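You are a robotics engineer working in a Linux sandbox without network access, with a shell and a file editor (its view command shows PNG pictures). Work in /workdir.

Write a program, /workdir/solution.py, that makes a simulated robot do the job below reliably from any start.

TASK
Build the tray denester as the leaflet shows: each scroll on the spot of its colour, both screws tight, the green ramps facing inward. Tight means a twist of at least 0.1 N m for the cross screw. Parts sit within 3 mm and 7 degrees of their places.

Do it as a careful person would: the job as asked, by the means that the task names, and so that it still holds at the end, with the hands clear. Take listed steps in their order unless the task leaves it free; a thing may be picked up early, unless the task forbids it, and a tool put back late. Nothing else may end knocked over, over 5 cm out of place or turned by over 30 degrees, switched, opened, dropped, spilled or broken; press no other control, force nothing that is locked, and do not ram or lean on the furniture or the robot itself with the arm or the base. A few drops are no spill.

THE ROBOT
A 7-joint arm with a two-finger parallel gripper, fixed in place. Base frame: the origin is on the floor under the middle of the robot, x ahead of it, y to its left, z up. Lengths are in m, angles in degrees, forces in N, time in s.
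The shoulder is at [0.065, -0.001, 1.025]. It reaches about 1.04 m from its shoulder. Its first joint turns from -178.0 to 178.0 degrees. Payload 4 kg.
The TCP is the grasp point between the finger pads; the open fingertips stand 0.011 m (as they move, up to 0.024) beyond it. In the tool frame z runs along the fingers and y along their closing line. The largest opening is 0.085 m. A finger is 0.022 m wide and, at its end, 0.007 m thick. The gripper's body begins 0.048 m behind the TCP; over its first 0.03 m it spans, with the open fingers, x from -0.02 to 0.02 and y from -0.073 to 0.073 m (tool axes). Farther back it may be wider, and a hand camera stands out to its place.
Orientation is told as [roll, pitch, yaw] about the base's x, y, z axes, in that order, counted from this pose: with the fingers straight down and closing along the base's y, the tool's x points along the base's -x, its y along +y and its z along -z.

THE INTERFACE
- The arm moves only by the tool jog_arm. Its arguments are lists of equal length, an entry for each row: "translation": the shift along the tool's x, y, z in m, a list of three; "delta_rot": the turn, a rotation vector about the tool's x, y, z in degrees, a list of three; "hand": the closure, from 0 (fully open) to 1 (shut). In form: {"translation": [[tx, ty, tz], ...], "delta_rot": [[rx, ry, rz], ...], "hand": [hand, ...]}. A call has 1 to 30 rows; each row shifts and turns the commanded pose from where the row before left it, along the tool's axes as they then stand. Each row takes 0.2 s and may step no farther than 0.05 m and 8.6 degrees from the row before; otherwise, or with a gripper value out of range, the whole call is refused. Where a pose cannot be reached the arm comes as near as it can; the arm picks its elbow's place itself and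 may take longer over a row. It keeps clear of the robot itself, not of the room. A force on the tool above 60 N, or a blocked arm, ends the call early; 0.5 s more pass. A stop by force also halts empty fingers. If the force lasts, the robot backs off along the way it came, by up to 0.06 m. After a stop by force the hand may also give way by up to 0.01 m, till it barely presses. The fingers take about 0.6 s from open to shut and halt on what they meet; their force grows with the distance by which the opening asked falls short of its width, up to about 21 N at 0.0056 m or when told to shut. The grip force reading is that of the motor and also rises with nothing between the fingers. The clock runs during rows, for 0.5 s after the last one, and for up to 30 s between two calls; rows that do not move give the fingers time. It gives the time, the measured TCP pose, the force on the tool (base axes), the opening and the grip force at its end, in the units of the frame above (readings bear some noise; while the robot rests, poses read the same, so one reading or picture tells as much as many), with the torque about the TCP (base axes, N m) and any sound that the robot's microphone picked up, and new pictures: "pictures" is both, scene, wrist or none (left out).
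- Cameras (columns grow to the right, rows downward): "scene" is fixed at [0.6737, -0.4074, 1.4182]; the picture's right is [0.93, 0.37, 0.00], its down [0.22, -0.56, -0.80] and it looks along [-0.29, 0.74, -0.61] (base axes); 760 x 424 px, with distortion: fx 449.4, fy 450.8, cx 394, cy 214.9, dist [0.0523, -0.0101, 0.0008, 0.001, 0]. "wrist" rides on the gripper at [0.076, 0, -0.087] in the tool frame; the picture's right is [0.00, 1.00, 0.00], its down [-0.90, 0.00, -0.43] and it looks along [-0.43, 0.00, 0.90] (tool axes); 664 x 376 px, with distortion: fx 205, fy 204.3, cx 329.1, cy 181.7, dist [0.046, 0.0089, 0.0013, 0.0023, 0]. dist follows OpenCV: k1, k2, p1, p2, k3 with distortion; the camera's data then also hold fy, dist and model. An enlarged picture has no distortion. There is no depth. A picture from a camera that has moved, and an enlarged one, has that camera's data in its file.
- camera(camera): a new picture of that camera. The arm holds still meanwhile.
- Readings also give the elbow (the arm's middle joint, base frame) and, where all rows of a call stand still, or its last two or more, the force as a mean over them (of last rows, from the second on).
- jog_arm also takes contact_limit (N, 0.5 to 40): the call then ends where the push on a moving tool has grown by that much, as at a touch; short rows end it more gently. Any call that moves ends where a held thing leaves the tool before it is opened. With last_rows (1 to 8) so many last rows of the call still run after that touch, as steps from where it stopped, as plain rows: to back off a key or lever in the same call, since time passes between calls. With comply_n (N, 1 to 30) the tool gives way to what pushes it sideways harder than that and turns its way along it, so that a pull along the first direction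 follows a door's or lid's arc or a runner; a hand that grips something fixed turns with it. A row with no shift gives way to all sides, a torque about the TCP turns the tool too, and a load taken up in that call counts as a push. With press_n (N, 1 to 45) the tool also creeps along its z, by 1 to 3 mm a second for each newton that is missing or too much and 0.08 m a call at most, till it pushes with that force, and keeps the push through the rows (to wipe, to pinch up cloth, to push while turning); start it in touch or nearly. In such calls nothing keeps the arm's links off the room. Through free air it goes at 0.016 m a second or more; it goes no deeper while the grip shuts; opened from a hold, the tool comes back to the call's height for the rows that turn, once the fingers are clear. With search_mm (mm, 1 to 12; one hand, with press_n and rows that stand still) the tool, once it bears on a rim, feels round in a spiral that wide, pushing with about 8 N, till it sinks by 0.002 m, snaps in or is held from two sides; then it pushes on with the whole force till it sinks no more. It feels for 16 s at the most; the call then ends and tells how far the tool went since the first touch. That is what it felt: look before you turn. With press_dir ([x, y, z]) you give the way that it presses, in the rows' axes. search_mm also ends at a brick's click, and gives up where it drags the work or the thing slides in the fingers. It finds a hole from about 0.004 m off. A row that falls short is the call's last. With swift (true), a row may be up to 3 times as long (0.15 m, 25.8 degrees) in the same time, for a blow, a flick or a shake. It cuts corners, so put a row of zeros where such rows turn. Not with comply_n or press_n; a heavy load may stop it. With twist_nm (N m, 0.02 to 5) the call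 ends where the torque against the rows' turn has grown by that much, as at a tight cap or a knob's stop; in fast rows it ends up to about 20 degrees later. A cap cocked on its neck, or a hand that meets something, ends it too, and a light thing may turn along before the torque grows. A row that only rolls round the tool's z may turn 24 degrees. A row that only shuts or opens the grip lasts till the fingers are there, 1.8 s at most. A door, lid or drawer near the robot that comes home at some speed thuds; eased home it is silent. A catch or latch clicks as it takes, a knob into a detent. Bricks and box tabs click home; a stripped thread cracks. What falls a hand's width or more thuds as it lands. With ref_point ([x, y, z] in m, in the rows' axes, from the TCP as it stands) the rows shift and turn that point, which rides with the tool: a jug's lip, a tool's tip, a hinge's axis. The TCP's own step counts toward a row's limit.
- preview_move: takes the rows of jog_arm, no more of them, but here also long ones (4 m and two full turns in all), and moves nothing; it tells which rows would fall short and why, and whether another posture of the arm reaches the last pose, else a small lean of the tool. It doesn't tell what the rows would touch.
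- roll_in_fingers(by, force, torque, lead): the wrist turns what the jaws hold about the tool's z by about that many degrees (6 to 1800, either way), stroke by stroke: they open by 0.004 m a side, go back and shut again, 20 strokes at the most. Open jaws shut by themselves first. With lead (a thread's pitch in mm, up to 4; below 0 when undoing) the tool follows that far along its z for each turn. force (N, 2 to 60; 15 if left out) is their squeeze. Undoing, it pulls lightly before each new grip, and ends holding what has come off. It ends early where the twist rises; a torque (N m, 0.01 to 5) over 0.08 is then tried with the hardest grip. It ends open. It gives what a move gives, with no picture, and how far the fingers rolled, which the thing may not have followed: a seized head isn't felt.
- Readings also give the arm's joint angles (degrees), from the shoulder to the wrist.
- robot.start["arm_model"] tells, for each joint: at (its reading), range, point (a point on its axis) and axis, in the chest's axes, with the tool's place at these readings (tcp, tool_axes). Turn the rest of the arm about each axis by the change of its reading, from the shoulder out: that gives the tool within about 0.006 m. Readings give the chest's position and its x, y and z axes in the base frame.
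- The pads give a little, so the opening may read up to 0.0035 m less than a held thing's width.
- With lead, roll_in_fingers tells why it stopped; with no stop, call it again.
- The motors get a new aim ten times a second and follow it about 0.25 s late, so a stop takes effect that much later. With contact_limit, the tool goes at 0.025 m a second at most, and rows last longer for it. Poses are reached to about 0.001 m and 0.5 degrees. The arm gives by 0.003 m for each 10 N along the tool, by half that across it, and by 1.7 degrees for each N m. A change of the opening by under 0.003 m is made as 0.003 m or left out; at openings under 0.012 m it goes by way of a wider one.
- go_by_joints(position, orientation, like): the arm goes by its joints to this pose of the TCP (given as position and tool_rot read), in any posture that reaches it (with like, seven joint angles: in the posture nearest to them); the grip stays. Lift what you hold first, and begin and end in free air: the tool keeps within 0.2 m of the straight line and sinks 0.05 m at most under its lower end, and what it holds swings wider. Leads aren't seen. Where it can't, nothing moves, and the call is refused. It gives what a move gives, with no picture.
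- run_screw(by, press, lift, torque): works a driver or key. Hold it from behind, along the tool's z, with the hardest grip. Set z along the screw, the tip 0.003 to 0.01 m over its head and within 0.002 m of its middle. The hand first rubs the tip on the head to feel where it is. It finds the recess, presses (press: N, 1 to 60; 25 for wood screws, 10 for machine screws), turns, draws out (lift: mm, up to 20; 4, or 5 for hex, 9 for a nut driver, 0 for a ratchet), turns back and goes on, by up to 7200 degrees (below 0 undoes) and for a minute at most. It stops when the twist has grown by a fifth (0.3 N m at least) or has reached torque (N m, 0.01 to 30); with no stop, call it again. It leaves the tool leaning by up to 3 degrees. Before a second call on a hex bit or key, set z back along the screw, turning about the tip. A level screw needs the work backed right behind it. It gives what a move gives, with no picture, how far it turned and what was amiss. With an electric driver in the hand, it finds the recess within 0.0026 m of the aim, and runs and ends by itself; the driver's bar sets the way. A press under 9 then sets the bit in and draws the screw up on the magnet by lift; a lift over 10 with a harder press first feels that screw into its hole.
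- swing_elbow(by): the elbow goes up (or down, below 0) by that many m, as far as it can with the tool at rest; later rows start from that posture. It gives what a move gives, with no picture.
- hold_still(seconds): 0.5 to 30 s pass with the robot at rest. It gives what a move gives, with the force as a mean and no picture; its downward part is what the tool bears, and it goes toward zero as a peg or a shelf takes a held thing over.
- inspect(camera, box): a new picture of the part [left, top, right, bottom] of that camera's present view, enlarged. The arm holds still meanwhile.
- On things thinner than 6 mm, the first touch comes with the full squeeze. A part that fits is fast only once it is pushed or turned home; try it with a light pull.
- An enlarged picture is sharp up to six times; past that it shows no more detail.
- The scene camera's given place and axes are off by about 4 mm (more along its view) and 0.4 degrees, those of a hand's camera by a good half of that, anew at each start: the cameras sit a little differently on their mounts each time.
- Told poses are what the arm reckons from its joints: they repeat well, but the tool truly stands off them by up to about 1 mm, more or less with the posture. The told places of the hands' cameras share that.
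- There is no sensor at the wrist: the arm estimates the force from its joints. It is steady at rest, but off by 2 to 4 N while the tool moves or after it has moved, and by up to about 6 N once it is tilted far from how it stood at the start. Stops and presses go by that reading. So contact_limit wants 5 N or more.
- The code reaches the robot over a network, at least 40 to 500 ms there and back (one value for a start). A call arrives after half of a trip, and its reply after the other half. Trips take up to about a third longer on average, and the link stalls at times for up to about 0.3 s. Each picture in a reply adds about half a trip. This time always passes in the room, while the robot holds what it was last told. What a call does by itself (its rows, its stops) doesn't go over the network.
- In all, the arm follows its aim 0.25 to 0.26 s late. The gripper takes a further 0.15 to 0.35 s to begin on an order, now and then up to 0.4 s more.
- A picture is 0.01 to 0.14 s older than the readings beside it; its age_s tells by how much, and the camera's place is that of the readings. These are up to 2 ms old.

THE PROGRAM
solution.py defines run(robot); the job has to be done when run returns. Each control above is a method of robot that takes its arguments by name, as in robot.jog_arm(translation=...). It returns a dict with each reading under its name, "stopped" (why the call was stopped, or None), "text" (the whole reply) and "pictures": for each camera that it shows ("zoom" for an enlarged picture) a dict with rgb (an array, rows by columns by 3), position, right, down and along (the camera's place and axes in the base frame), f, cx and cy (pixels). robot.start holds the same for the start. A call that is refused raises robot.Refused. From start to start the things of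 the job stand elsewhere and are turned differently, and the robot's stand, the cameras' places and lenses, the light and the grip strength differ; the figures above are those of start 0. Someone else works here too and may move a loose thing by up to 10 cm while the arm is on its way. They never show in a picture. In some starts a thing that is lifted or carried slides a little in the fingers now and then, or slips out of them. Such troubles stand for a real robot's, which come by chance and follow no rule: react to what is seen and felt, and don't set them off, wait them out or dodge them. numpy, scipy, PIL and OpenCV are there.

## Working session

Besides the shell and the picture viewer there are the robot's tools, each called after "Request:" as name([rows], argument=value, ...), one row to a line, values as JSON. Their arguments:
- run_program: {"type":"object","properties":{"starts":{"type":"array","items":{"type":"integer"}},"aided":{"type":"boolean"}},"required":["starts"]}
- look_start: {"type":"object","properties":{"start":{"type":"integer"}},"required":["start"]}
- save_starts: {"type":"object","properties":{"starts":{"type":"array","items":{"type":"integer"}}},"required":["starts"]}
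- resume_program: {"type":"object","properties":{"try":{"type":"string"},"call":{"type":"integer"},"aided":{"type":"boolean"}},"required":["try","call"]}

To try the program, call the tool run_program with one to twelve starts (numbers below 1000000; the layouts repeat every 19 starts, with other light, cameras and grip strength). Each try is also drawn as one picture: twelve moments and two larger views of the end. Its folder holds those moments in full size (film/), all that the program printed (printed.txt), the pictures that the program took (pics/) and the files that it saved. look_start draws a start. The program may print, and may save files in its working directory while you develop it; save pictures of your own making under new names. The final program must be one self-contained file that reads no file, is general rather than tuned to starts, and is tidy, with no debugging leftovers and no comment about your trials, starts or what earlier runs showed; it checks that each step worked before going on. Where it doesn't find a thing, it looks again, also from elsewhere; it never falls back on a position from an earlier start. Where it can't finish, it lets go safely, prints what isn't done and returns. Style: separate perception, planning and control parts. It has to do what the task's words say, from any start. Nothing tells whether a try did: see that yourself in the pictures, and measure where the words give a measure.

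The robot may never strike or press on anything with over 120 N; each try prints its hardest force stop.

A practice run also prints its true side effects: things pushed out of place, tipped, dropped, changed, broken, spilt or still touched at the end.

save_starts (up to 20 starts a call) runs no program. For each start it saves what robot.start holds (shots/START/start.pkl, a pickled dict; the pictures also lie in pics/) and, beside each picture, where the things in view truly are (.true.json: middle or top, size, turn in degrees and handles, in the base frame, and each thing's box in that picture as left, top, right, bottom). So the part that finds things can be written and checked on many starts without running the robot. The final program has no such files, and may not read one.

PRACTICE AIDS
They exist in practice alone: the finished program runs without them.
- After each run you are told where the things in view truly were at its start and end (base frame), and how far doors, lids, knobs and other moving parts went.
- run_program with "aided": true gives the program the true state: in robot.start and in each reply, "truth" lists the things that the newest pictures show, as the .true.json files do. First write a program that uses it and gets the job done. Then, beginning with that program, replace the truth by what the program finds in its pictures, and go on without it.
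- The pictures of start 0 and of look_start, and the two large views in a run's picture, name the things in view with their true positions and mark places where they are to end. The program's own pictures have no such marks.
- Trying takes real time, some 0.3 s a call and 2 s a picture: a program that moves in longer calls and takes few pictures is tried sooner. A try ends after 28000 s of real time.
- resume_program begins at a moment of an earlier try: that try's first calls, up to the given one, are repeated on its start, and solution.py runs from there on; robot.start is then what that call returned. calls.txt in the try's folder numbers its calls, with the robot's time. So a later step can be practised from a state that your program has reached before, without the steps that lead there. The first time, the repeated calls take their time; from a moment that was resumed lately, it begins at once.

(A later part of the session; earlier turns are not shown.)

View /tmp/m.png

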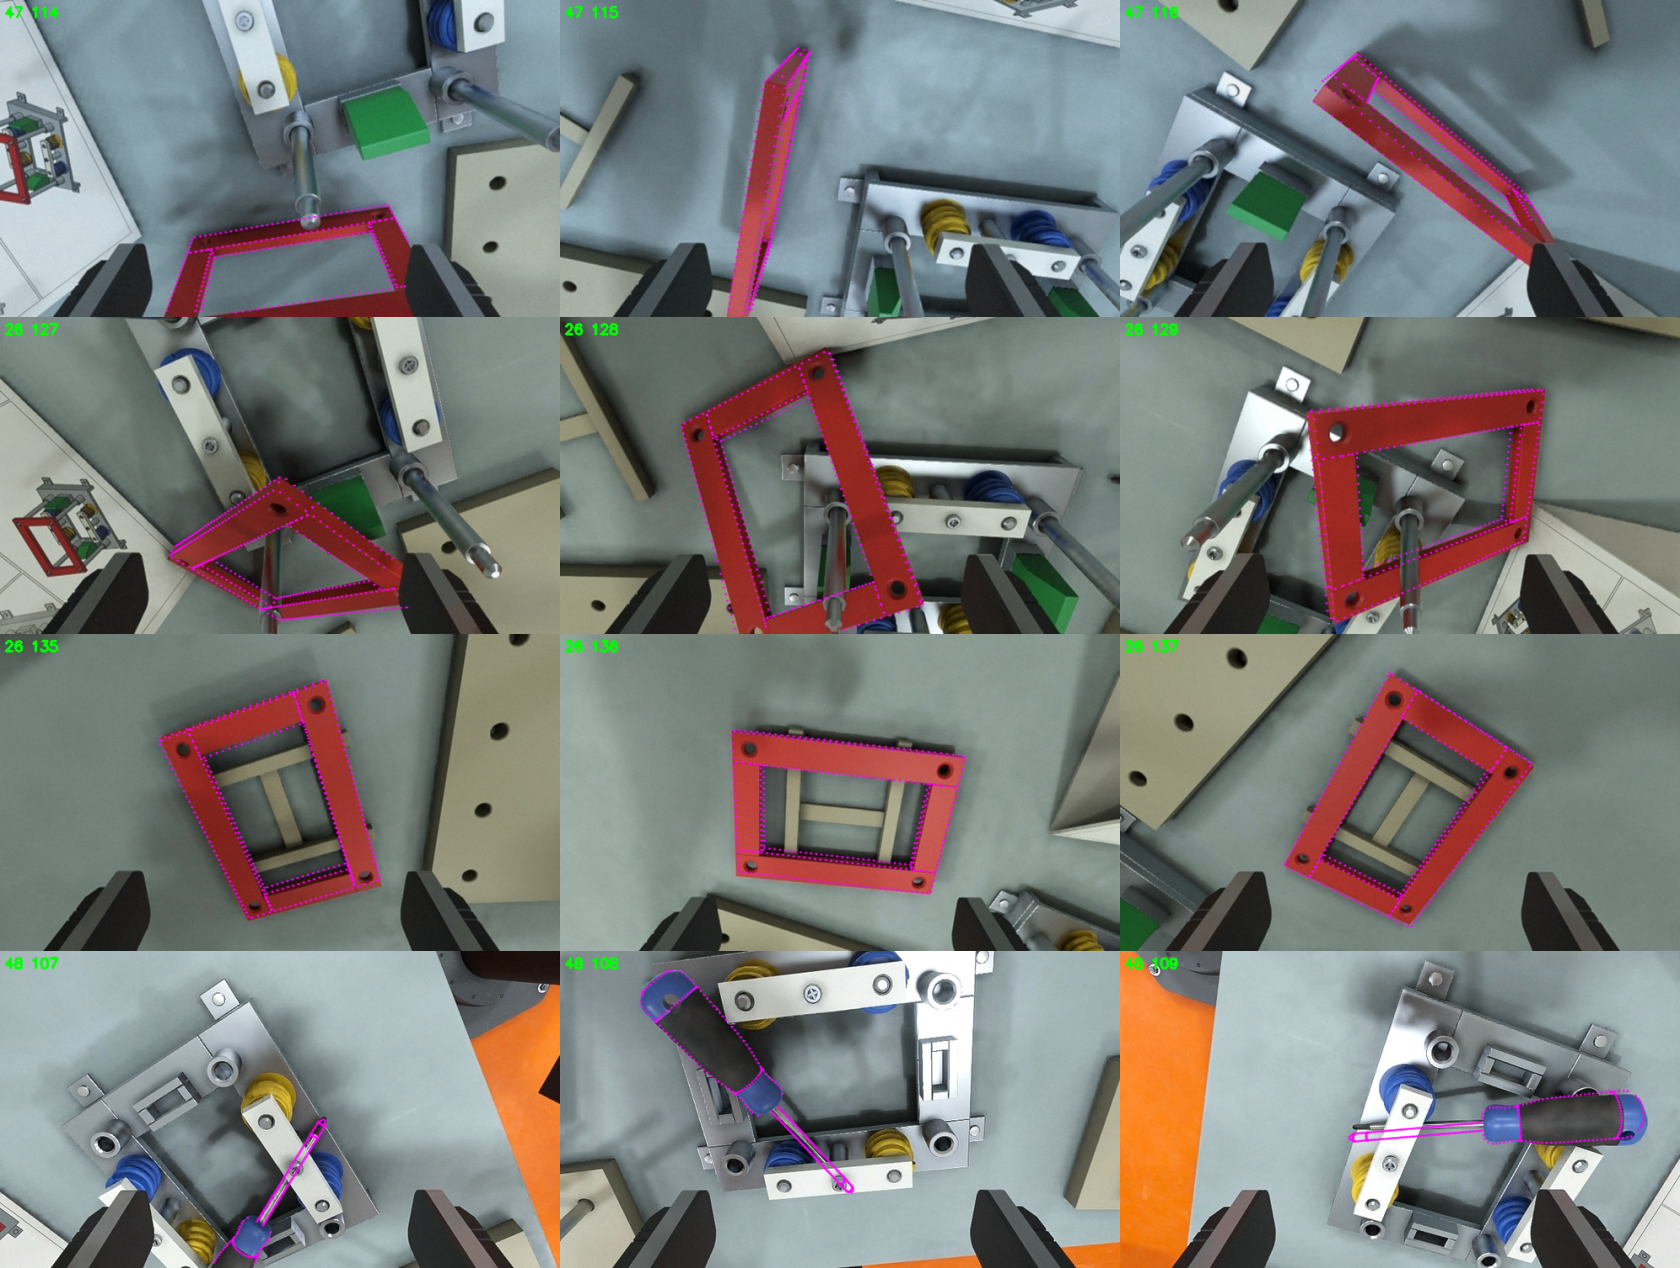

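```bash
cd /workdir; ls; ls dev src; wc -l src/*; cat dev/build.sh; cat dev/wrap.py; cat dev/x_sab.py; cat dev/x_trace.py
```

```text
dev
pics
runs
shots
solution.py
src
src_027
src_030
src_031
start0
dev:
build.sh
dbg.py
drops.py
ed.py
ev.py
held_test.py
layouts.pkl
layouts.py
lib0.py
lib1.py
meas.py
mlog.py
mont.py
ov.py
pics.py
plan_test.py
replay.py
stray_test.py
tr.py
way_test.py
wrap.py
x_drops.py
x_sab.py
x_trace.py

src:
a_geometry.py
b_kit.py
c_perception.py
d_planning.py
e_control.py
f_job.py
   324 src/a_geometry.py
   288 src/b_kit.py
   544 src/c_perception.py
   457 src/d_planning.py
   139 src/e_control.py
   539 src/f_job.py
  2291 total
#!/bin/bash
# build.sh [final | extra.py]
cd /workdir
if [ "$1" = final ]; then cat src/*.py > solution.py; else cat src/*.py dev/wrap.py $1 > solution.py; fi
python -m pyflakes solution.py 2>/dev/null; python -c "import ast;ast.parse(open('solution.py').read())"; wc -l solution.py


# ---------------- development wrapper (not part of the final program)
import pickle as _pk, time as _tm, traceback as _tb, sys as _sys
_LOG = []; _N = [0]; _OUT = []
def _note(*a):
    _OUT.append(' '.join(str(x) for x in a))
_print = print
def print(*a):
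    _note('>>', *a); _print(*a)
_fit = fit
_NAMES = {id(v): k for k, v in list(globals().items()) if isinstance(v, Shape)}
_NAMES.update({id(k.shape): c.upper() for c, k in SCROLLS.items()})
def fit(view, shape, guess, spread, search=(), frame=None):
    pose, support = _fit(view, shape, guess, spread, search, frame)
    fr = guess if frame is None else frame
    d = untwist(inverse(fr) @ pose @ inverse(guess) @ fr)
    _note('   fit', _sys._getframe(1).f_code.co_name, _NAMES.get(id(shape)), 'pic', _N[0] - 1, 'sup %.2f' % support, 'd', np.round(d, 1).tolist(), 'at', np.round(pose[:3, 3], 1).tolist())
    _LOG[-1]['fits'].append((_NAMES.get(id(shape)), pose, support, guess, view.camera, view.tool, view.opening))
    return pose, support
class _Robot:
    def __init__(s, r): s.r = r; s.start = r.start; s.Refused = r.Refused; s.k = 0; s.last = r.start
    def __getattr__(s, name):
        def call(**kw):
            r = getattr(s.r, name)(**kw); s.k += 1
            if name in ('camera', 'inspect'):
                pic = dict(list(r['pictures'].values())[0])
                pic['jpg'] = cv2.imencode('.jpg', pic.pop('rgb'), [cv2.IMWRITE_JPEG_QUALITY, 95])[1]
                _LOG.append(dict(pic=pic, call=s.k, cam=kw['camera'], fits=[], truth=r.get('truth'), position=s.last['position'], tool_rot=s.last['tool_rot'], width=s.last['gripper_width'])); _N[0] += 1
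            else:
                s.last = r
                f = _sys._getframe(2); st = []
                while f and len(st) < 3 and f.f_code.co_name != 'build': st.append(f.f_code.co_name); f = f.f_back
                _note(s.k, 't%.0f' % r['time'], name if name != 'jog_arm' else '', '<'.join(x for x in st if x != 'follow'), np.round(np.array(r['position']) * 1000, 1).tolist(), r['tool_rot'], 'w%.1f' % (r['gripper_width'] * 1000), 'F', r['force'], 'j', [int(x) for x in r['joint angles'][2:]], ('STOP ' + r['stopped'][:110]) if r['stopped'] else '', ('SOUND ' + str(r['sound'])) if r.get('sound') else '', ('rolled %s' % r['fingers rolled']) if 'fingers rolled' in r else '')
                if name == "hold_still": _OUT[-1] = '   Tz %s' % r['wrist_torque'][2]
            return r
        return call
_run = run; _init = Job.__init__; _JOB = []
def _jinit(self, robot):
    _init(self, robot); _JOB.append(self)
    if 'RESUME' in globals(): RESUME(self)
Job.__init__ = _jinit
def run(robot):
    t = _tm.time()
    try: _run(_Robot(robot))
    except Exception: print(_tb.format_exc())
    finally:
        j = _JOB[-1]
        if j.workplace.base is not None: _note("base", np.round(untwist(j.workplace.base), 3).tolist(), 'mount', np.round(untwist(j.scout.eyes.mount), 3).tolist())
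        _pk.dump(_LOG, open('log.pkl', 'wb')); open('log.txt', 'w').write('\n'.join(_OUT) + '\n')
        _print('real %.0f s, robot %.0f s, placed %d, pictures %d' % (_tm.time() - t, j.arm.reading['time'], sum(p.placed for p in j.workplace.parts), _N[0]))
_einit = Eyes.__init__
def _e(self, arm):
    if 'wrist' not in (arm.reading.get('pictures') or {}): arm.reading = dict(arm.reading, pictures={'wrist': arm.robot.r.camera(camera='wrist')['pictures']['wrist']})
    _einit(self, arm)
Eyes.__init__ = _e

# ---- dev: lets go of parts on the way, to practise getting them back
_travel = Scout.travel; _SAB = {}
def _t(self, goal, part=None):
    arm, w = self.arm, self.workplace
    if not _SAB:
        _SAB['rng'] = np.random.default_rng(int(np.asarray(arm.robot.start['pictures']['scene']['rgb'], np.int64).sum()) + SEED)
        _SAB['todo'] = {p: _SAB['rng'].random() for k, p in enumerate(w.parts + [w.driver]) if _SAB['rng'].random() < CHANCE[k]}
    if part not in _SAB['todo'] or part.kind is DRIVERS and len(_JOB[-1].loose) == 2 and _SAB['rng'].random() < 0.4: return _travel(self, goal, part)
    poses = Planner(w).way(arm.aim, goal, arm.roll, arm.opening, part); k = max(1, int(_SAB['todo'].pop(part) * (len(poses) - 3)))
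    arm.go(poses[:k]); width, arm.load = arm.load, None
    _note('   DROP', part.kind.name, 'base-rel', np.round(carry(inverse(w.base) @ arm.pose @ part.held, part.kind.whole.middle[None])[0]).astype(int).tolist())
    arm.closure = float(np.clip(1 - (width + 5) / 85, 0, 1)); arm.follow(poses[k:k + 3]); arm.open_to(0)
    raise Trouble("let go for practice")
Scout.travel = _t
SEED = 0
CHANCE = [0.25] * 4 + [0.25] * 2 + [0.3] * 2 + [0.4] * 2 + [0.3] * 4 + [0.5, 0.5]

# ---- dev: trace of recoveries
_rec = recognise
def recognise(views, kind, point, radius, relief, niches):
    r = _rec(views, kind, point, radius, relief, niches)
    T = [t for e in _LOG[-3:] for t in (e['truth'] or []) if kind.name.split()[-1] in t['name']]
    def d(p):
        m = carry(p, kind.whole.middle[None])[0]
        return '%s ax%s off%s' % (np.round(m).astype(int).tolist(), np.round(p[:3, 2], 2).tolist(), min([round(length(m - 1000 * np.array(t['centre']))) for t in T] or [-1]))
    _note('   REC', kind.name, 'pic', _N[0] - 3, 'r%.0f' % radius, ' ; '.join('%.2f %s' % (m, d(p)) for m, p in r[:2]))
    _LOG[-1]['rec'] = dict(kind=kind.name, point=point, radius=radius, found=r[:5], views=[(v.camera, v.tool, v.opening) for v in views],
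        state=(_JOB[-1].workplace.base, _JOB[-1].workplace.leaflet, [h.pose for h in _JOB[-1].workplace.holders], [(p.rest, p.placed, p.last_near) for p in _JOB[-1].workplace.parts + [_JOB[-1].workplace.driver]]))
    return r
_ret = Planner.retrieval
def _r(self, part, pose):
    g, laid = _ret(self, part, pose)
    _note('   PLAN', part.kind.name, 'none' if g is None else ('home' if laid is None else 'lay') + ' w%.0f/%.0f lean%.0f' % (g.width, g.opening, angle_between(g.tool[:3, 2], -UP)), 'base-rel', np.round(untwist(inverse(self.workplace.base) @ pose)).astype(int).tolist())
    return g, laid
Planner.retrieval = _r
_per = Job.persist
def _p(self, part, step):
    _note('== PART', (self.workplace.parts + [self.workplace.driver]).index(part), part.kind.name, 'call', self.arm.robot.k); _per(self, part, step)
Job.persist = _p
```

```bash
cd /workdir; cat src/a_geometry.py src/b_kit.py
```

```text
"""Builds the tray denester from the parts on the two boards, in the leaflet's order.

Lengths are in mm and angles in degrees; a pose is a 4 x 4 matrix. The file has five parts:
geometry, the kit's shapes, perception, planning and control, and the job that ties them up.
"""
from contextlib import suppress
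from copy import copy
from dataclasses import dataclass, field
from functools import cache, cached_property
from itertools import combinations, product

import cv2
import numpy as np
from scipy.ndimage import gaussian_filter1d, grey_closing, map_coordinates, maximum_filter1d
from scipy.optimize import least_squares
from scipy.sparse import coo_matrix
from scipy.sparse.csgraph import dijkstra
from scipy.spatial import ConvexHull, cKDTree
from scipy.spatial.transform import Rotation


class Trouble(Exception):
    """A step didn't work out; it may be tried again."""


class Lost(Exception):
    """The job can't be finished."""


# ======================================================================================
# Geometry
# ======================================================================================

UP = np.array([0.0, 0.0, 1.0])
inverse = np.linalg.inv
length = np.linalg.norm


def rigid(axes, origin):
    pose = np.eye(4)
    pose[:3, :3], pose[:3, 3] = axes, origin
    return pose


def twist(values):
    """The poses for [x, y, z, rotation vector]; takes one such row or many."""
    values = np.asarray(values, float)
    poses = np.tile(np.eye(4), values.shape[:-1] + (1, 1))
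    poses[..., :3, :3] = Rotation.from_rotvec(values[..., 3:], degrees=True).as_matrix()
    poses[..., :3, 3] = values[..., :3]
    return poses


def untwist(pose):
    return np.r_[pose[:3, 3], Rotation.from_matrix(pose[:3, :3]).as_rotvec(degrees=True)]


def at(x=0.0, y=0.0, z=0.0, yaw=0.0):
    return twist([x, y, z, 0, 0, yaw])


def turn(x=0.0, y=0.0, z=0.0):
    return twist([0, 0, 0, x, y, z])


def raised(pose, height):
    return at(z=height) @ pose


def turned_about(point, rotation, pose):
    return at(*point) @ turn(*rotation) @ at(*-np.asarray(point)) @ pose


def carry(pose, points):
    """Points of a pose's frame in the frame outside; many poses give one set each."""
    return points @ np.swapaxes(pose[..., :3, :3], -1, -2) + pose[..., None, :3, 3]


def unit(vectors):
    return vectors / (length(vectors, axis=-1, keepdims=True) + 1e-12)


def yaw_of(pose):
    return bearing(pose[:, 0])


def bearing(vector):
    return np.degrees(np.arctan2(vector[1], vector[0]))


def angle_between(a, b):
    return np.degrees(np.arctan2(length(np.cross(a, b)), np.dot(a, b)))


def wrapped(angle):
    return (angle + 180) % 360 - 180


def span(limit, step):
    """Evenly spaced values from -limit to limit, the smallest first."""
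    count = int(round(limit / step))
    return sorted(np.arange(-count, count + 1) * step, key=abs)


def thinned(features, gap):
    """The indices of those rows that have no earlier one of them within `gap`."""
    tree, free, kept = cKDTree(features), np.ones(len(features), bool), []
    for k, feature in enumerate(features):
        if free[k]:
            kept.append(k)
            free[tree.query_ball_point(feature, gap)] = False
    return kept


def some(rows, count):
    return rows[np.linspace(0, len(rows) - 1, count).astype(int)]


def segment(a, b, spacing):
    """Points along a straight edge, each as [x, y, z, tangent]."""
    a, b = np.asarray(a, float), np.asarray(b, float)
    count = max(1, int(length(b - a) / spacing))
    share = (np.arange(count)[:, None] + 0.5) / count
    return np.c_[a + share * (b - a), np.tile(unit(b - a), (count, 1))]


def circle(x, y, z, radius, spacing=2.0):
    angle = np.linspace(0, 2 * np.pi, max(16, int(6.3 * radius / spacing)), endpoint=False)
    c, s = np.cos(angle), np.sin(angle)
    return np.c_[x + radius * c, y + radius * s, z + 0 * c, -s, c, 0 * c]


def rectangle(x, y, z, half_x, half_y, spacing=4.0):
    corners = [(x + i * half_x, y + j * half_y, z) for i, j in ((-1, -1), (1, -1), (1, 1), (-1, 1))]
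    return np.vstack([segment(corners[k - 1], corners[k], spacing) for k in range(4)])


def cheapest_path(points, prices, first, last, reach):
    """The least cost between two of some points, and that path, by steps within `reach` in x and y.

    `prices` are for each mm at each point.
    """
    a, b = cKDTree(points[:, :2]).query_pairs(reach, output_type="ndarray").T
    costs = length(points[a] - points[b], axis=1) * (prices[a] + prices[b])
    graph = coo_matrix((costs, (a, b)), shape=(len(points), len(points))).tocsr()
    (totals, onward), path = dijkstra(graph, directed=False, indices=last, return_predecessors=True), [first]
    while path[-1] != last:
        path.append(onward[path[-1]])
    return totals[first], points[path]


class Block:
    """A convex solid with flat faces."""

    def __init__(self, corners, spacing=3.0):
        corners = np.array(list(corners), float)
        self.planes = np.unique(ConvexHull(corners).equations.round(5), axis=0)
        on = abs(corners @ self.planes[:, :3].T + self.planes[:, 3]) < 0.01
        self.lines = np.vstack([segment(corners[i], corners[j], spacing)
                                for i, j in combinations(range(len(corners)), 2)
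                                if (on[i] & on[j]).sum() > 1])
        self.hull = np.vstack([corners, self.lines[:, :3]])

    def edges(self, eye):
        return self.lines

    def contains(self, points):
        return (points @ self.planes[:, :3].T + self.planes[:, 3]).max(-1) < -0.15


class Lathe:
    """A round solid about z, from (radius, z) pairs going up; `rims` are those that show.

    `lines` run along it: -1 and 1 are its two sides, and those between are the streaks on shiny metal.
    """

    def __init__(self, profile, rims, spacing=2.0, lines=(-1, 1)):
        self.profile, self.spacing, self.lines = np.array(profile, float), spacing, lines
        self.rims = [circle(0, 0, profile[k][1], profile[k][0], spacing) for k in rims]
        self.hull = np.vstack([circle(0, 0, z, radius, 4)[:, :3] for radius, z in profile])

    def edges(self, eye):
        found = list(self.rims)
        for (r0, z0), (r1, z1) in zip(self.profile, self.profile[1:]):
            if z1 == z0:
                continue
            cosine = (r0 + (r1 - r0) / (z1 - z0) * (eye[2] - z0)) / (np.hypot(*eye[:2]) + 1e-9)
            for side in self.lines if abs(cosine) < 1 else ():
                angle = np.arctan2(eye[1], eye[0]) + side * np.arccos(cosine)
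                c, s = np.cos(angle), np.sin(angle)
                found.append(segment((r0 * c, r0 * s, z0), (r1 * c, r1 * s, z1), self.spacing))
        return np.vstack(found or [np.zeros((0, 6))])

    def contains(self, points):
        radius, z = self.profile.T
        limit = np.interp(points[..., 2], z, radius, left=0, right=0)
        return np.hypot(points[..., 0], points[..., 1]) < limit - 0.15


class Coil:
    """A round ridge that winds about z in whole turns from the x side; `way` is 1 or -1.

    Its edges show only outside the radius `core`.
    """

    def __init__(self, radius, thickness, z0, pitch, turns, way, core=0.0):
        self.radius, self.thickness, self.core = radius, thickness, core
        self.z0, self.pitch, self.turns, self.way = z0, pitch, turns, way
        share = np.linspace(0, turns, 50 * turns)
        c, s = np.cos(2 * np.pi * share), way * np.sin(2 * np.pi * share)
        self.spine = np.c_[radius * c, radius * s, z0 + pitch * share]
        self.course = unit(np.gradient(self.spine, axis=0))
        self.hull = self.spine + thickness * np.c_[c, s, 0 * c]

    def edges(self, eye):
        aside = self.thickness * unit(np.cross(self.course, eye - self.spine))
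        flanks = [self.spine + side * aside for side in (-1, 1)]
        edges = np.vstack([np.c_[flank, unit(np.gradient(flank, axis=0))] for flank in flanks])
        return edges[np.hypot(edges[:, 0], edges[:, 1]) > self.core]

    def contains(self, points):
        share = self.way * np.arctan2(points[..., 1], points[..., 0]) / (2 * np.pi) % 1
        level = (points[..., 2] - self.z0) / self.pitch - share
        off = (level - np.clip(level.round(), 0, self.turns - 1)) * self.pitch
        return np.hypot(np.hypot(points[..., 0], points[..., 1]) - self.radius, off) < self.thickness - 0.15


class Shape:
    """Solids, further edges that lie on them, and upright holes, each as (x, y, z of its rim, radius).

    `bulk` holds further solids, whose edges aren't looked for, and `hollow` is the free room under them.
    """

    def __init__(self, solids=(), marks=(), holes=(), bulk=(), hollow=None):
        self.solids, self.matter = list(solids), list(solids) + list(bulk)
        self.holes, self.hollow = holes, hollow
        self.marks = list(marks) + [circle(*hole, 1.2) for hole in holes]

    def edges(self, eye):
        return np.vstack([solid.edges(eye) for solid in self.solids] + self.marks)

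    def contains(self, points):
        inside = np.zeros(points.shape[:-1], bool)
        for solid in self.solids:
            inside |= solid.contains(points)
        for x, y, _, radius in self.holes:
            inside &= np.hypot(points[..., 0] - x, points[..., 1] - y) > radius + 1.5
        return inside

    @cached_property
    def outline(self):
        """Points on all the edges that may show."""
        eyes = ((900, 0, 0), (0, 900, 0))
        return np.unique(np.vstack([self.edges(np.array(eye, float))[:, :3] for eye in eyes]), axis=0)

    @cached_property
    def surface(self):
        """Points all round the shape, to keep the hand clear of."""
        return np.vstack([solid.hull for solid in self.matter] + ([self.outline[::2]] if self.solids else []))

    @cached_property
    def middle(self):
        return (self.outline.min(0) + self.outline.max(0)) / 2

    def resting(self, attitude):
        """The pose in which the shape, turned to an attitude, rests on the plane z = 0 over the origin."""
        pose = attitude @ at(*-self.middle)
        return raised(pose, -carry(pose, self.surface)[:, 2].min())


def box(half_x, half_y, z0, z1, spacing=3.0, x=0.0, y=0.0):
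    return Block(product((x - half_x, x + half_x), (y - half_y, y + half_y), (z0, z1)), spacing)


def peg(x, y, radius, z0, z1):
    return Block(np.vstack([circle(x, y, z, radius)[::2, :3] for z in (z0, z1)]), 6)


class Relief:
    """The heights, mm by mm, of shapes that stand at their poses on a level ground."""

    HALF = 1200

    def __init__(self, bodies, ground):
        self.bodies = bodies
        self.points = np.vstack([carry(pose, shape.surface) for shape, pose in bodies] or [np.zeros((0, 3))])
        heights = np.full((2 * self.HALF, 2 * self.HALF), ground, np.float32)
        for hull in (carry(pose, solid.hull) for shape, pose in bodies for solid in shape.matter):
            cells, faces = self.cells(hull), np.unique(ConvexHull(hull).equations.round(4), axis=0)
            outline = cv2.convexHull(cells - cells.min(0))
            cover = cv2.fillConvexPoly(np.zeros(np.ptp(cells, axis=0)[::-1] + 1, np.uint8), outline, 1)
            x, y = (np.argwhere(cover)[:, ::-1] + cells.min(0)).T
            a, b, c, d = some(faces[faces[:, 2] > 0.2], 8).T[..., None]
            tops = (-(a * (x - self.HALF) + b * (y - self.HALF) + d) / c).min(0)
            heights[y, x] = np.maximum(heights[y, x], np.minimum(tops, hull[:, 2].max()))
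        self.maps = {0: heights}

    def cells(self, points):
        return np.clip(points[..., :2] + self.HALF + 0.5, 0, 2 * self.HALF - 1).astype(np.int32)

    def height(self, points, margin=0):
        """The greatest height within `margin` of each point."""
        if margin not in self.maps:
            disc = cv2.getStructuringElement(cv2.MORPH_ELLIPSE, (2 * margin + 1, 2 * margin + 1))
            self.maps[margin] = cv2.dilate(self.maps[0], disc)
        cells = self.cells(points)
        return self.maps[margin][cells[..., 1], cells[..., 0]]

    def headroom(self, points, margin=0):
        """How far the points could sink before one touches something."""
        return (points[:, 2] - self.height(points, margin)).min()

    def admits(self, points, slack):
        """Whether all the points are in free air or in a hollow, to within `slack`."""
        free = points[:, 2] > self.height(points) - slack
        for shape, pose in self.bodies:
            if shape.hollow:
                free |= shape.hollow.contains(carry(inverse(pose), points))
        return free.all()

    def contains(self, points):
        return points[..., 2] < self.height(points) - 2


# ======================================================================================
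# The kit and the hand: shapes, places and grips
# ======================================================================================

CORNERS = list(product((-1, 1), (-1, 1)))
DOWN = turn(y=180)
BENCH_HEIGHT = 740.0
FINGERTIP = 24.0

# The base's frame lies in the middle of its plate's top, x along the bench, y away from the robot.
PLATE_HEIGHT = 30.0
POST = np.array([0.0, -64.0, 35.0])
BAR_TOP = 45.0
SLOT_WALL = 67.5
BASE = Shape(marks=[circle(40 * i, 67.3 * j, 0.1, 19.4, 3) for i, j in CORNERS]
             + [circle(80.2 * i, 54.1 * j, 24.6, 10.8) for i, j in CORNERS]
             + [rectangle(40 * i, 64 * j, 11.5, 4.75, 4.75, 3) for i, j in CORNERS]
             + [circle(0, 64 * j, POST[2], 7.5) for j in (-1, 1)]
             + [rectangle(80 * i, 0, 15, 5.5, 14.3, 3) for i in (-1, 1)]
             + [rectangle(0, 0, 0, 67.3, 47, 6)],
             bulk=[solid for i in (-1, 1) for solid in (
                 box(107.5, 22.5, -30, 0, 5, y=69.5 * i), box(20, 47, -30, 0, 5, x=87.5 * i),
                 box(12, 21.5, 0, 15, 4, x=80 * i), peg(0, 64 * i, 7.5, 0, POST[2]))]
             + [solid for i, j in CORNERS for solid in (
                 peg(80 * i, 54 * j, 11, 0, 24.6), box(4.8, 4.8, 0, 11.5, 5, 40 * i, 64 * j),
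                 box(11, 11, -30, -24, 6, 118 * i, 72 * j))],
             hollow=box(110, 95, -33, -5))
BASE_PATTERN = [("blue" if i == j else "yellow", PLATE_HEIGHT, [(40 * i, 67 * j, 16, 16, 1)]) for i, j in CORNERS]

# Every other frame lies in the middle of the thing's underside; the driver's lies at its tip
# and the leaflet's in the middle of its foot.
LEAFLET_SLOPE = np.array([0.0, 145.0, 260.0])  # from the middle of its foot to the middle of its top
LEAFLET = Shape(bulk=[box(222, 9, 0, 32.5 * step, 15, y=18 * step - 17) for step in range(1, 9)])
LEAFLET_FACE = np.array([(x, -12, 0) + share * LEAFLET_SLOPE for x in span(220, 20) for share in np.linspace(0, 1, 12)])
BOARD = Shape([box(130, 70, 0, 20, 6)])
FITTED_BOARD = Shape(BOARD.solids, bulk=[box(3.5, 20, 20, 27, 5, x, -34) for x in (-89, -49, 49, 89)]
                     + [peg(x, 35, 5, 20, 34) for x in (-100, -45)] + [box(10, 19, 20, 34, 5, x, 35) for x in (25, 95)])
BOARD_PATTERN = [("tan", 20, [(0, 0, 130, 70, 1), (-145, 0, 10, 70, -0.25), (145, 0, 10, 70, -0.25),
                              (0, -85, 130, 10, -0.25), (0, 85, 130, 10, -0.25)])]
BAR = Shape([box(53.2, 11.1, 0, 9.9)], holes=[(-40, 0, 9, 4.5), (0, 0, 9, 3.25), (40, 0, 9, 4.5)],
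            hollow=box(56, 24, -35, 2))
SCREW = Shape([Lathe([(5.35, 16), (5.35, 18.5), (4.3, 19.8)], [1, 2], 0.8)])
WHOLE_SCREW = Shape([Lathe(SCREW.solids[0].profile, [0, 1, 2], 0.8), Lathe([(2.5, 0), (3, 0.5), (3, 16)], [1], 0.8)])
GUIDE = Shape([Block([(x, y, z) for y in (-19.9, 19.9)
                      for x, z in ((11.9, 14.3), (11.9, 65.8), (3, 65.8), (-11.9, 33.3), (-11.9, 14.3))], 2)])
WHOLE_GUIDE = Shape(GUIDE.solids + [box(5, 13.8, 0, 14.3, 2)])
ROD = Shape([Lathe([(6, 0), (6, 124)], [0, 1], 2.5),
             Lathe([(4, 124), (4, 138.1), (1.55, 140.6)], [1, 2], 1.0)])
WHOLE_ROD = Shape([Lathe([(6, 0), (6, 124)], [0], 5), Lathe([(4, 124), (4, 138.1), (1.55, 140.6)], [1, 2], 0.8)],
                  [circle(0, 0, 124, 6, 0.8)])
FRAME = Shape(marks=[rectangle(0, 0, 9.5, 94, 66), rectangle(0, 0, 9.5, 71.2, 41.5)],
              holes=[(80 * i, 54 * j, 8, 4.3) for i, j in CORNERS],
              bulk=[solid for i in (-1, 1) for solid in (
                  box(94, 12.2, 0, 9.5, 5, y=53.8 * i), box(11.4, 41.5, 0, 9.5, 5, x=82.6 * i))])
FRAME_REST = Shape(bulk=[box(6, 72, 0, 12, 5, x=45 * i) for i in (-1, 1)] + [box(39, 8, 0, 8, 5)])
FRAME_PATTERN = [("red", 21, [(0, -54, 94, 11, 0.25), (0, 54, 94, 11, 0.25), (-82, 0, 11, 42, 0.25),
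                              (82, 0, 11, 42, 0.25), (0, 0, 60, 30, -1)])]
DRIVER = Shape([Lathe([(0.5, 0), (3, 4.5), (3, 102.4)], [1], 1.5),
                Lathe([(5, 102.4), (10.5, 103), (12.9, 107), (13, 112), (11.9, 120), (12.3, 127), (15.2, 143),
                       (15.7, 152), (15.9, 194), (15, 199), (10, 202.7)], [-1], 2.5)],
               [circle(0, 0, 15.3, 3, 1), circle(0, 0, 126.8, 12.3), circle(0, 0, 187.7, 15.9)])
BIT = Shape([Lathe([(3, 4.5), (3, 40)], [], 0.8)],
            [circle(0, 0, 16.5, 3, 0.4)] + [segment((0, 3 * j, 4.4), (0, j, 3), 0.4) for j in (-1, 1)])
DRIVER_PATTERN = [("blue", 18, [(43, 0, 10, 9, 1)]), ("dark", 18, [(0, 0, 26, 11, 1), (0, 30, 26, 6, -0.3), (0, -30, 26, 6, -0.3)]),
                  ("blue", 18, [(-38, 0, 6, 10, 1)])]
DRIVER_GRIP = 156.0
DRIVER_WIDTH = 31.7
DRIVER_LYING = at(DRIVER_GRIP, 0, 6.6) @ turn(y=-86.5)


def scroll_shape(way):
    return Shape([Lathe([(15.5, 0), (15.5, 32.5), (14.1, 34)], [0, 1]),
                  Lathe([(4, 34), (4, 46), (2.5, 47.6)], [1, 2], 1.0),
                  Coil(17.2, 1.25, 3.4, 8.85, 3, way, 17.6)])


def scroll_likeness(way):
    """A scroll as it shows from all sides."""
    return Shape([Lathe([(15.5, 0), (15.5, 32.5), (14.1, 34)], [0, 1], 1.2),
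                  Lathe([(4, 34), (4, 46), (2.5, 47.6)], [1], 1.0, (-1, 0, 1)),
                  Coil(16.1, 2.2, 3.4, 8.85, 3, way)], [rectangle(0, 0, 0, 5, 5, 0.8)])


def rod_likeness(lines):
    return Shape([Lathe([(6, 0), (6, 124)], [], 1 + 0.6 * len(lines), lines),
                  Lathe([(4, 124), (4, 138.1), (1.55, 140.6)], [1], 0.5 * len(lines), lines)],
                 [circle(0, 0, z, 6, 0.9) for z in (0, 124)])


def finger_extent(z, opening):
    """How far a finger reaches along the tool's x and y at a level of the tool's z."""
    knuckle, half = 61 + opening / 7, opening / 2
    return (np.interp(z, [-48, -15, -14], [20, 18, 11]),
            np.interp(z, [-48, -15, 14, 23], [knuckle, half + 27, half + 13, half + 7]))


def finger_gap(points, opening):
    """How far points in the tool's frame are from the fingers and the gripper; inside is below 0."""
    x, y, z = abs(points[..., 0]), abs(points[..., 1]), points[..., 2]
    wide, outer = finger_extent(z, opening)
    return np.max([x - wide, y - outer, np.where(z > -48, opening / 2, -99) - y, z - 23, -78 - z], axis=0)


def hand_gap(points, opening):
    """The same for the whole hand, with its body and its camera."""
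    x, y, z = np.moveaxis(points, -1, 0)
    body = np.maximum(np.hypot(x, y) - 46, z + 70)
    camera = np.max([abs(x - 15) - 80, abs(y) - 32, z + 72], axis=0)
    return np.min([finger_gap(points, opening), body, camera], axis=0)


@cache
def hand_points(opening):
    """Points all over the hand, in the tool's frame."""
    points = list(product(np.linspace(-65, 95, 21), np.linspace(-32, 32, 9), [-72]))
    points += [point for z in range(-70, -360, -12) for point in circle(0, 0, z, 48, 12)[:, :3]]
    for z in (23.5, 19, 14, 7, 0, -7, -15, -25, -36, -48, -60):
        wide, outer = finger_extent(z, opening)
        across = np.linspace(opening / 2, outer, 3 + int(24 - z) // 12)
        points += product(np.linspace(-wide, wide, 7), np.r_[across, -across], [z])
    return np.array(points)


def grips(point, pad, spins, pitches=(0,), cost=0.0):
    """Poses of the hand, with their costs, that have `point` between the pads, `pad` beyond the TCP."""
    return [(at(*point, spin) @ DOWN @ turn(y=pitch) @ at(z=-pad - 0.1 * abs(pitch)), cost + 0.5 * abs(pitch))
            for spin, pitch in product(spins, pitches)]


def pinches(heights, best, width, spins=(0,), x=0.0):
    """Frames with y along a closing line through a part, each with the part's width there and a cost."""
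    return [(at(x, 0, z, spin), width, 0.3 * abs(z - best)) for z, spin in product(heights, spins)]


@dataclass(eq=False)
class Astray:
    """How a sort of part is found and taken when it has left its holder."""
    likenesses: list        # its shape for the search: first the one that is found most easily, last the truest
    cell: float             # the step of the search
    extent: tuple           # its half sizes along those axes whose direction shows
    lies: list              # the attitudes in which it can rest
    pinches: list           # where it can be gripped, the best first
    tint: tuple = None      # what shows on it, a colour or "glint", and lines inside it along which that shows
    faint: float = 0.0      # by how much its edges show less than those of other parts
    lays: list = ()         # the attitudes in which it may be laid down to be gripped anew, the best first
    shallower: float = 6.0  # how much higher than in its holder it may be gripped
    hole: float = 0.0       # the depth of its hole in the holder
    fall: float = 0.0       # how much of that it slides down by itself
    ways: tuple = (0, 180)  # the turns about its z with which it goes back into the holder
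    round: bool = False

    @cached_property
    def attitudes(self):
        """Its lies in all directions and tilted, as finely as the search needs."""
        tilts = sorted((tilt for tilt in product(span(33, 3), repeat=2) if length(tilt) < 34), key=length)
        yaws = twist([(0, 0, 0, 0, 0, yaw) for yaw in range(0, 360, 2)])
        spins = (0, 90, 180, 270) if self.round and self.extent[0] else (0,)
        poses = np.concatenate([turn(*tilt) @ yaws @ lie @ at(yaw=spin)
                                for tilt, lie, spin in product(tilts, self.lies, spins)])
        return poses[thinned((poses[:, :3, :3] * self.extent).reshape(-1, 9), 2.2 * self.cell)]

    def righted(self, pose):
        """The same pose, but with its x upward if it is round and doesn't stand upright."""
        return pose @ at(yaw=bearing(pose[2])) if self.round and pose[2, 2] < 0.7 else pose

    def tilt(self, pose):
        """By how much a pose is tilted from the nearest lie."""
        if self.round:
            return min(abs(angle_between(pose[2, :3], UP) - angle_between(lie[2, :3], UP)) for lie in self.lies)
        return min(angle_between(pose[2, :3], lie[2, :3]) for lie in self.lies)


@dataclass(eq=False)
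class Kind:
    """What all parts of one sort share."""
    name: str
    shape: Shape     # as it shows in its holder and in its seat
    whole: Shape
    colour: str      # "" for bare metal or white
    width: float     # between the pads
    depth: float     # how far it goes into its seat
    spins: tuple     # turns about z with which it fits its seat
    play: tuple      # how far it may sit from its place in its holder
    clarity: float   # the share of its edges that has to show there
    grips: list
    astray: Astray


ROUND = tuple(range(0, 360, 45))
ANY_WAY = tuple(span(180, 15)[:-1])
LYING = turn(y=-90)
SCROLLS = {colour: Kind(
    f"{colour} scroll", scroll_shape(way), scroll_shape(way), colour, 35.3, 12, (0,), (3, 3, 0.5, 0.2, 0.2, 0.3), 0.7,
    grips((0, 0, 20), 8, (35, 145), span(10, 10)) + grips((0, 0, 20), 8, (215, 325), span(10, 10), 10),
    Astray([scroll_likeness(way)], 2, (4, 0, 26), [at(), LYING, turn(y=-150)],
           pinches((23, 28, 16), 23, 35.3) + pinches((23,), 23, 35.3, (45, -45, 90, -90)),
           (colour, [circle(0, 0, z, 13) for z in (3, 17, 31)]), lays=[LYING], shallower=12, ways=ANY_WAY, round=True))
    for colour, way in (("blue", -1), ("yellow", 1))}
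BARS = Kind(
    "bearing bar", BAR, BAR, "", 22, 13, (0, 180), (3, 3, 0.5, 0.2, 0.2, 3), 0.7,
    [grip for x in span(8, 8) for grip in grips((x, 0, 5), 14, (0, 180), span(10, 10), 0.5 * abs(x))],
    Astray([BAR], 2, (53, 11, 0), [at(), turn(x=90)], [(at(x, 0, 5), 22, 0.3 * abs(x)) for x in span(48, 16)]))
SCREWS = Kind(
    "cross screw", SCREW, WHOLE_SCREW, "", 10.4, 11, ROUND, (3, 3, 0.3, 0.01, 0.01, 0.01), 0.6,
    grips((0, 0, 18), 21, ROUND),
    Astray([WHOLE_SCREW], 1, (0, 0, 12), [turn(y=-79), DOWN],
           pinches((17.3,), 17.3, 10.4) + [(at(z=10) @ turn(x=90), 19.6, 15), (at(z=7), 6, 25)],
           ("glint", [circle(0, 0, z, radius) for z, radius in ((2, 2), (7, 2), (12, 2), (18, 4))]),
           faint=0.15, lays=[turn(y=-79)], shallower=1, hole=13, fall=8.5, ways=ANY_WAY, round=True))
GUIDE_LIES = [turn(y=90), turn(x=90), turn(x=-90), turn(y=-115)]
GUIDES = Kind(
    "end guide", GUIDE, WHOLE_GUIDE, "green", 40, 13, (0,), (3, 3, 0.5, 0.5, 0.5, 3), 0.7,
    grips((5, 0, 45), 13, (0,), span(24, 6)) + grips((5, 0, 45), 13, (180,), span(24, 6), 3),
    Astray([WHOLE_GUIDE], 3, (0, 20, 30), [at()] + GUIDE_LIES,
           pinches((38,), 38, 40, x=3) + pinches((28, 20), 28, 23.8, (90,)) + pinches((26, 50), 38, 40, x=4)
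           + [(at(0, y, 26, 90), 23.8, 12) for y in (-13, 13)],
           ("green", [rectangle(x, 0, z, half, 17) for x, z, half in ((0, 17, 9), (0, 32, 9), (7.5, 63, 2))]),
           lays=GUIDE_LIES, shallower=12, hole=12, fall=5.5))
RODS = Kind(
    "guide rod", ROD, WHOLE_ROD, "", 11.9, 25, ROUND, (3, 3, 0.5, 1, 1, 0.01), 0.65,
    grips((0, 0, 107), 12, (90, 270), span(24, 6)),
    Astray([rod_likeness((-1, -0.3, 0, 0.3, 1)), rod_likeness((-1, 1))], 2, (0, 0, 70), [at(), LYING],
           pinches((70, 84, 56, 98, 112, 42, 28), 70, 11.9), lays=[LYING], shallower=12, hole=17, fall=7.5, ways=ANY_WAY, round=True))
FRAMES = Kind(
    "top frame", FRAME, FRAME, "red", 23.5, 17, (0, 180), (3, 3, 0.7, 0.2, 0.2, 3), 0.5,
    [grip for side in (-1, 1) for grip in grips((0, 54 * side, 5), 9.5, (0, 180), span(24, 6))
     + grips((82.6 * side, 0, 5), 9.5, (90, 270), span(30, 6), 6)],
    Astray([Shape(FRAME.matter)], 7, (94, 66, 0), [at(), turn(x=60), turn(y=60), turn(42, 42), turn(42, -42)],
           [(at(yaw=yaw) @ at(x, y, 5), 23.5, 0.2 * (abs(x) + y - 54))
            for yaw, y in ((0, 54), (180, 54), (90, 82.6), (270, 82.6)) for x in span(22, 22)],
           ("red", [rectangle(0, 0, 5, 82.6, 54)])))
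DRIVERS = Kind(
    "driver", DRIVER, DRIVER, "", DRIVER_WIDTH, 0, (0,), (3, 3, 0.5, 0.01, 0.2, 3), 0.5, [],
    Astray([DRIVER], 3, (0, 0, 100), [turn(y=-86.5)], pinches((156, 170, 184), 156, DRIVER_WIDTH),
           ways=span(42, 6), round=True))


@dataclass(eq=False)
class Holder:
    """What lies loose on the bench and holds parts. It is found by `shape`, which lies on its spot as `lie`."""
    name: str
    shape: Shape
    pattern: list
    body: Shape
    lie: np.ndarray = field(default_factory=at)
    ways: tuple = (0,)
    pose: np.ndarray = None


@dataclass(eq=False)
class Part:
    """`rest` is its pose on its holder's spot and `seat` its pose on the base."""
    kind: Kind
    holder: Holder
    rest: np.ndarray
    seat: np.ndarray = None
    held: np.ndarray = None       # its pose in the tool's frame, while it is in the hand
    firm: bool = True             # whether that pose is known well
    shown: float = 0.0            # the best support that a picture has given to it
    last_near: np.ndarray = None  # the point near which it lies, once it has left its holder
    placed: bool = False
    misses: list = field(default_factory=list)  # points at which it seemed to lie but couldn't be had

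    @property
    def at_rest(self):
        return self.held is None and self.last_near is None and not self.placed


def parts_list():
    """The parts in the leaflet's order."""
    left = Holder("board with the scrolls and rods", BOARD, BOARD_PATTERN, BOARD)
    right = Holder("board with the bars, screws and guides", BOARD, BOARD_PATTERN, FITTED_BOARD)
    frame = Holder("top frame", FRAME, FRAME_PATTERN, FRAME_REST, at(z=12))
    far_first = ((1, 1), (-1, 1), (1, -1), (-1, -1))
    row = (99, 33, -33, -99)
    return ([Part(SCROLLS["blue" if i == j else "yellow"], left, at(x, -35, 20), at(40 * i, 64 * j))
             for x, (i, j) in zip(row, far_first)]
            + [Part(BARS, right, at(-69 * j, -35, 27), at(0, 64 * j, POST[2])) for j in (1, -1)]
            + [Part(SCREWS, right, at(x, 35, 21), at(0, 64 * j, 34)) for x, j in ((-100, 1), (-45, -1))]
            + [Part(GUIDES, right, at(x, 35, 22), at(yaw=yaw) @ at(80, 0, 2)) for x, yaw in ((25, 180), (95, 0))]
            + [Part(RODS, left, at(x, 35, 3), at(80 * i, 54 * j)) for x, (i, j) in zip(row, far_first)]
            + [Part(FRAMES, frame, frame.lie, at(z=124))])


def driver_part():
    return Part(DRIVERS, Holder("driver", DRIVER, DRIVER_PATTERN, None, DRIVER_LYING, (0, 180)), DRIVER_LYING)
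```

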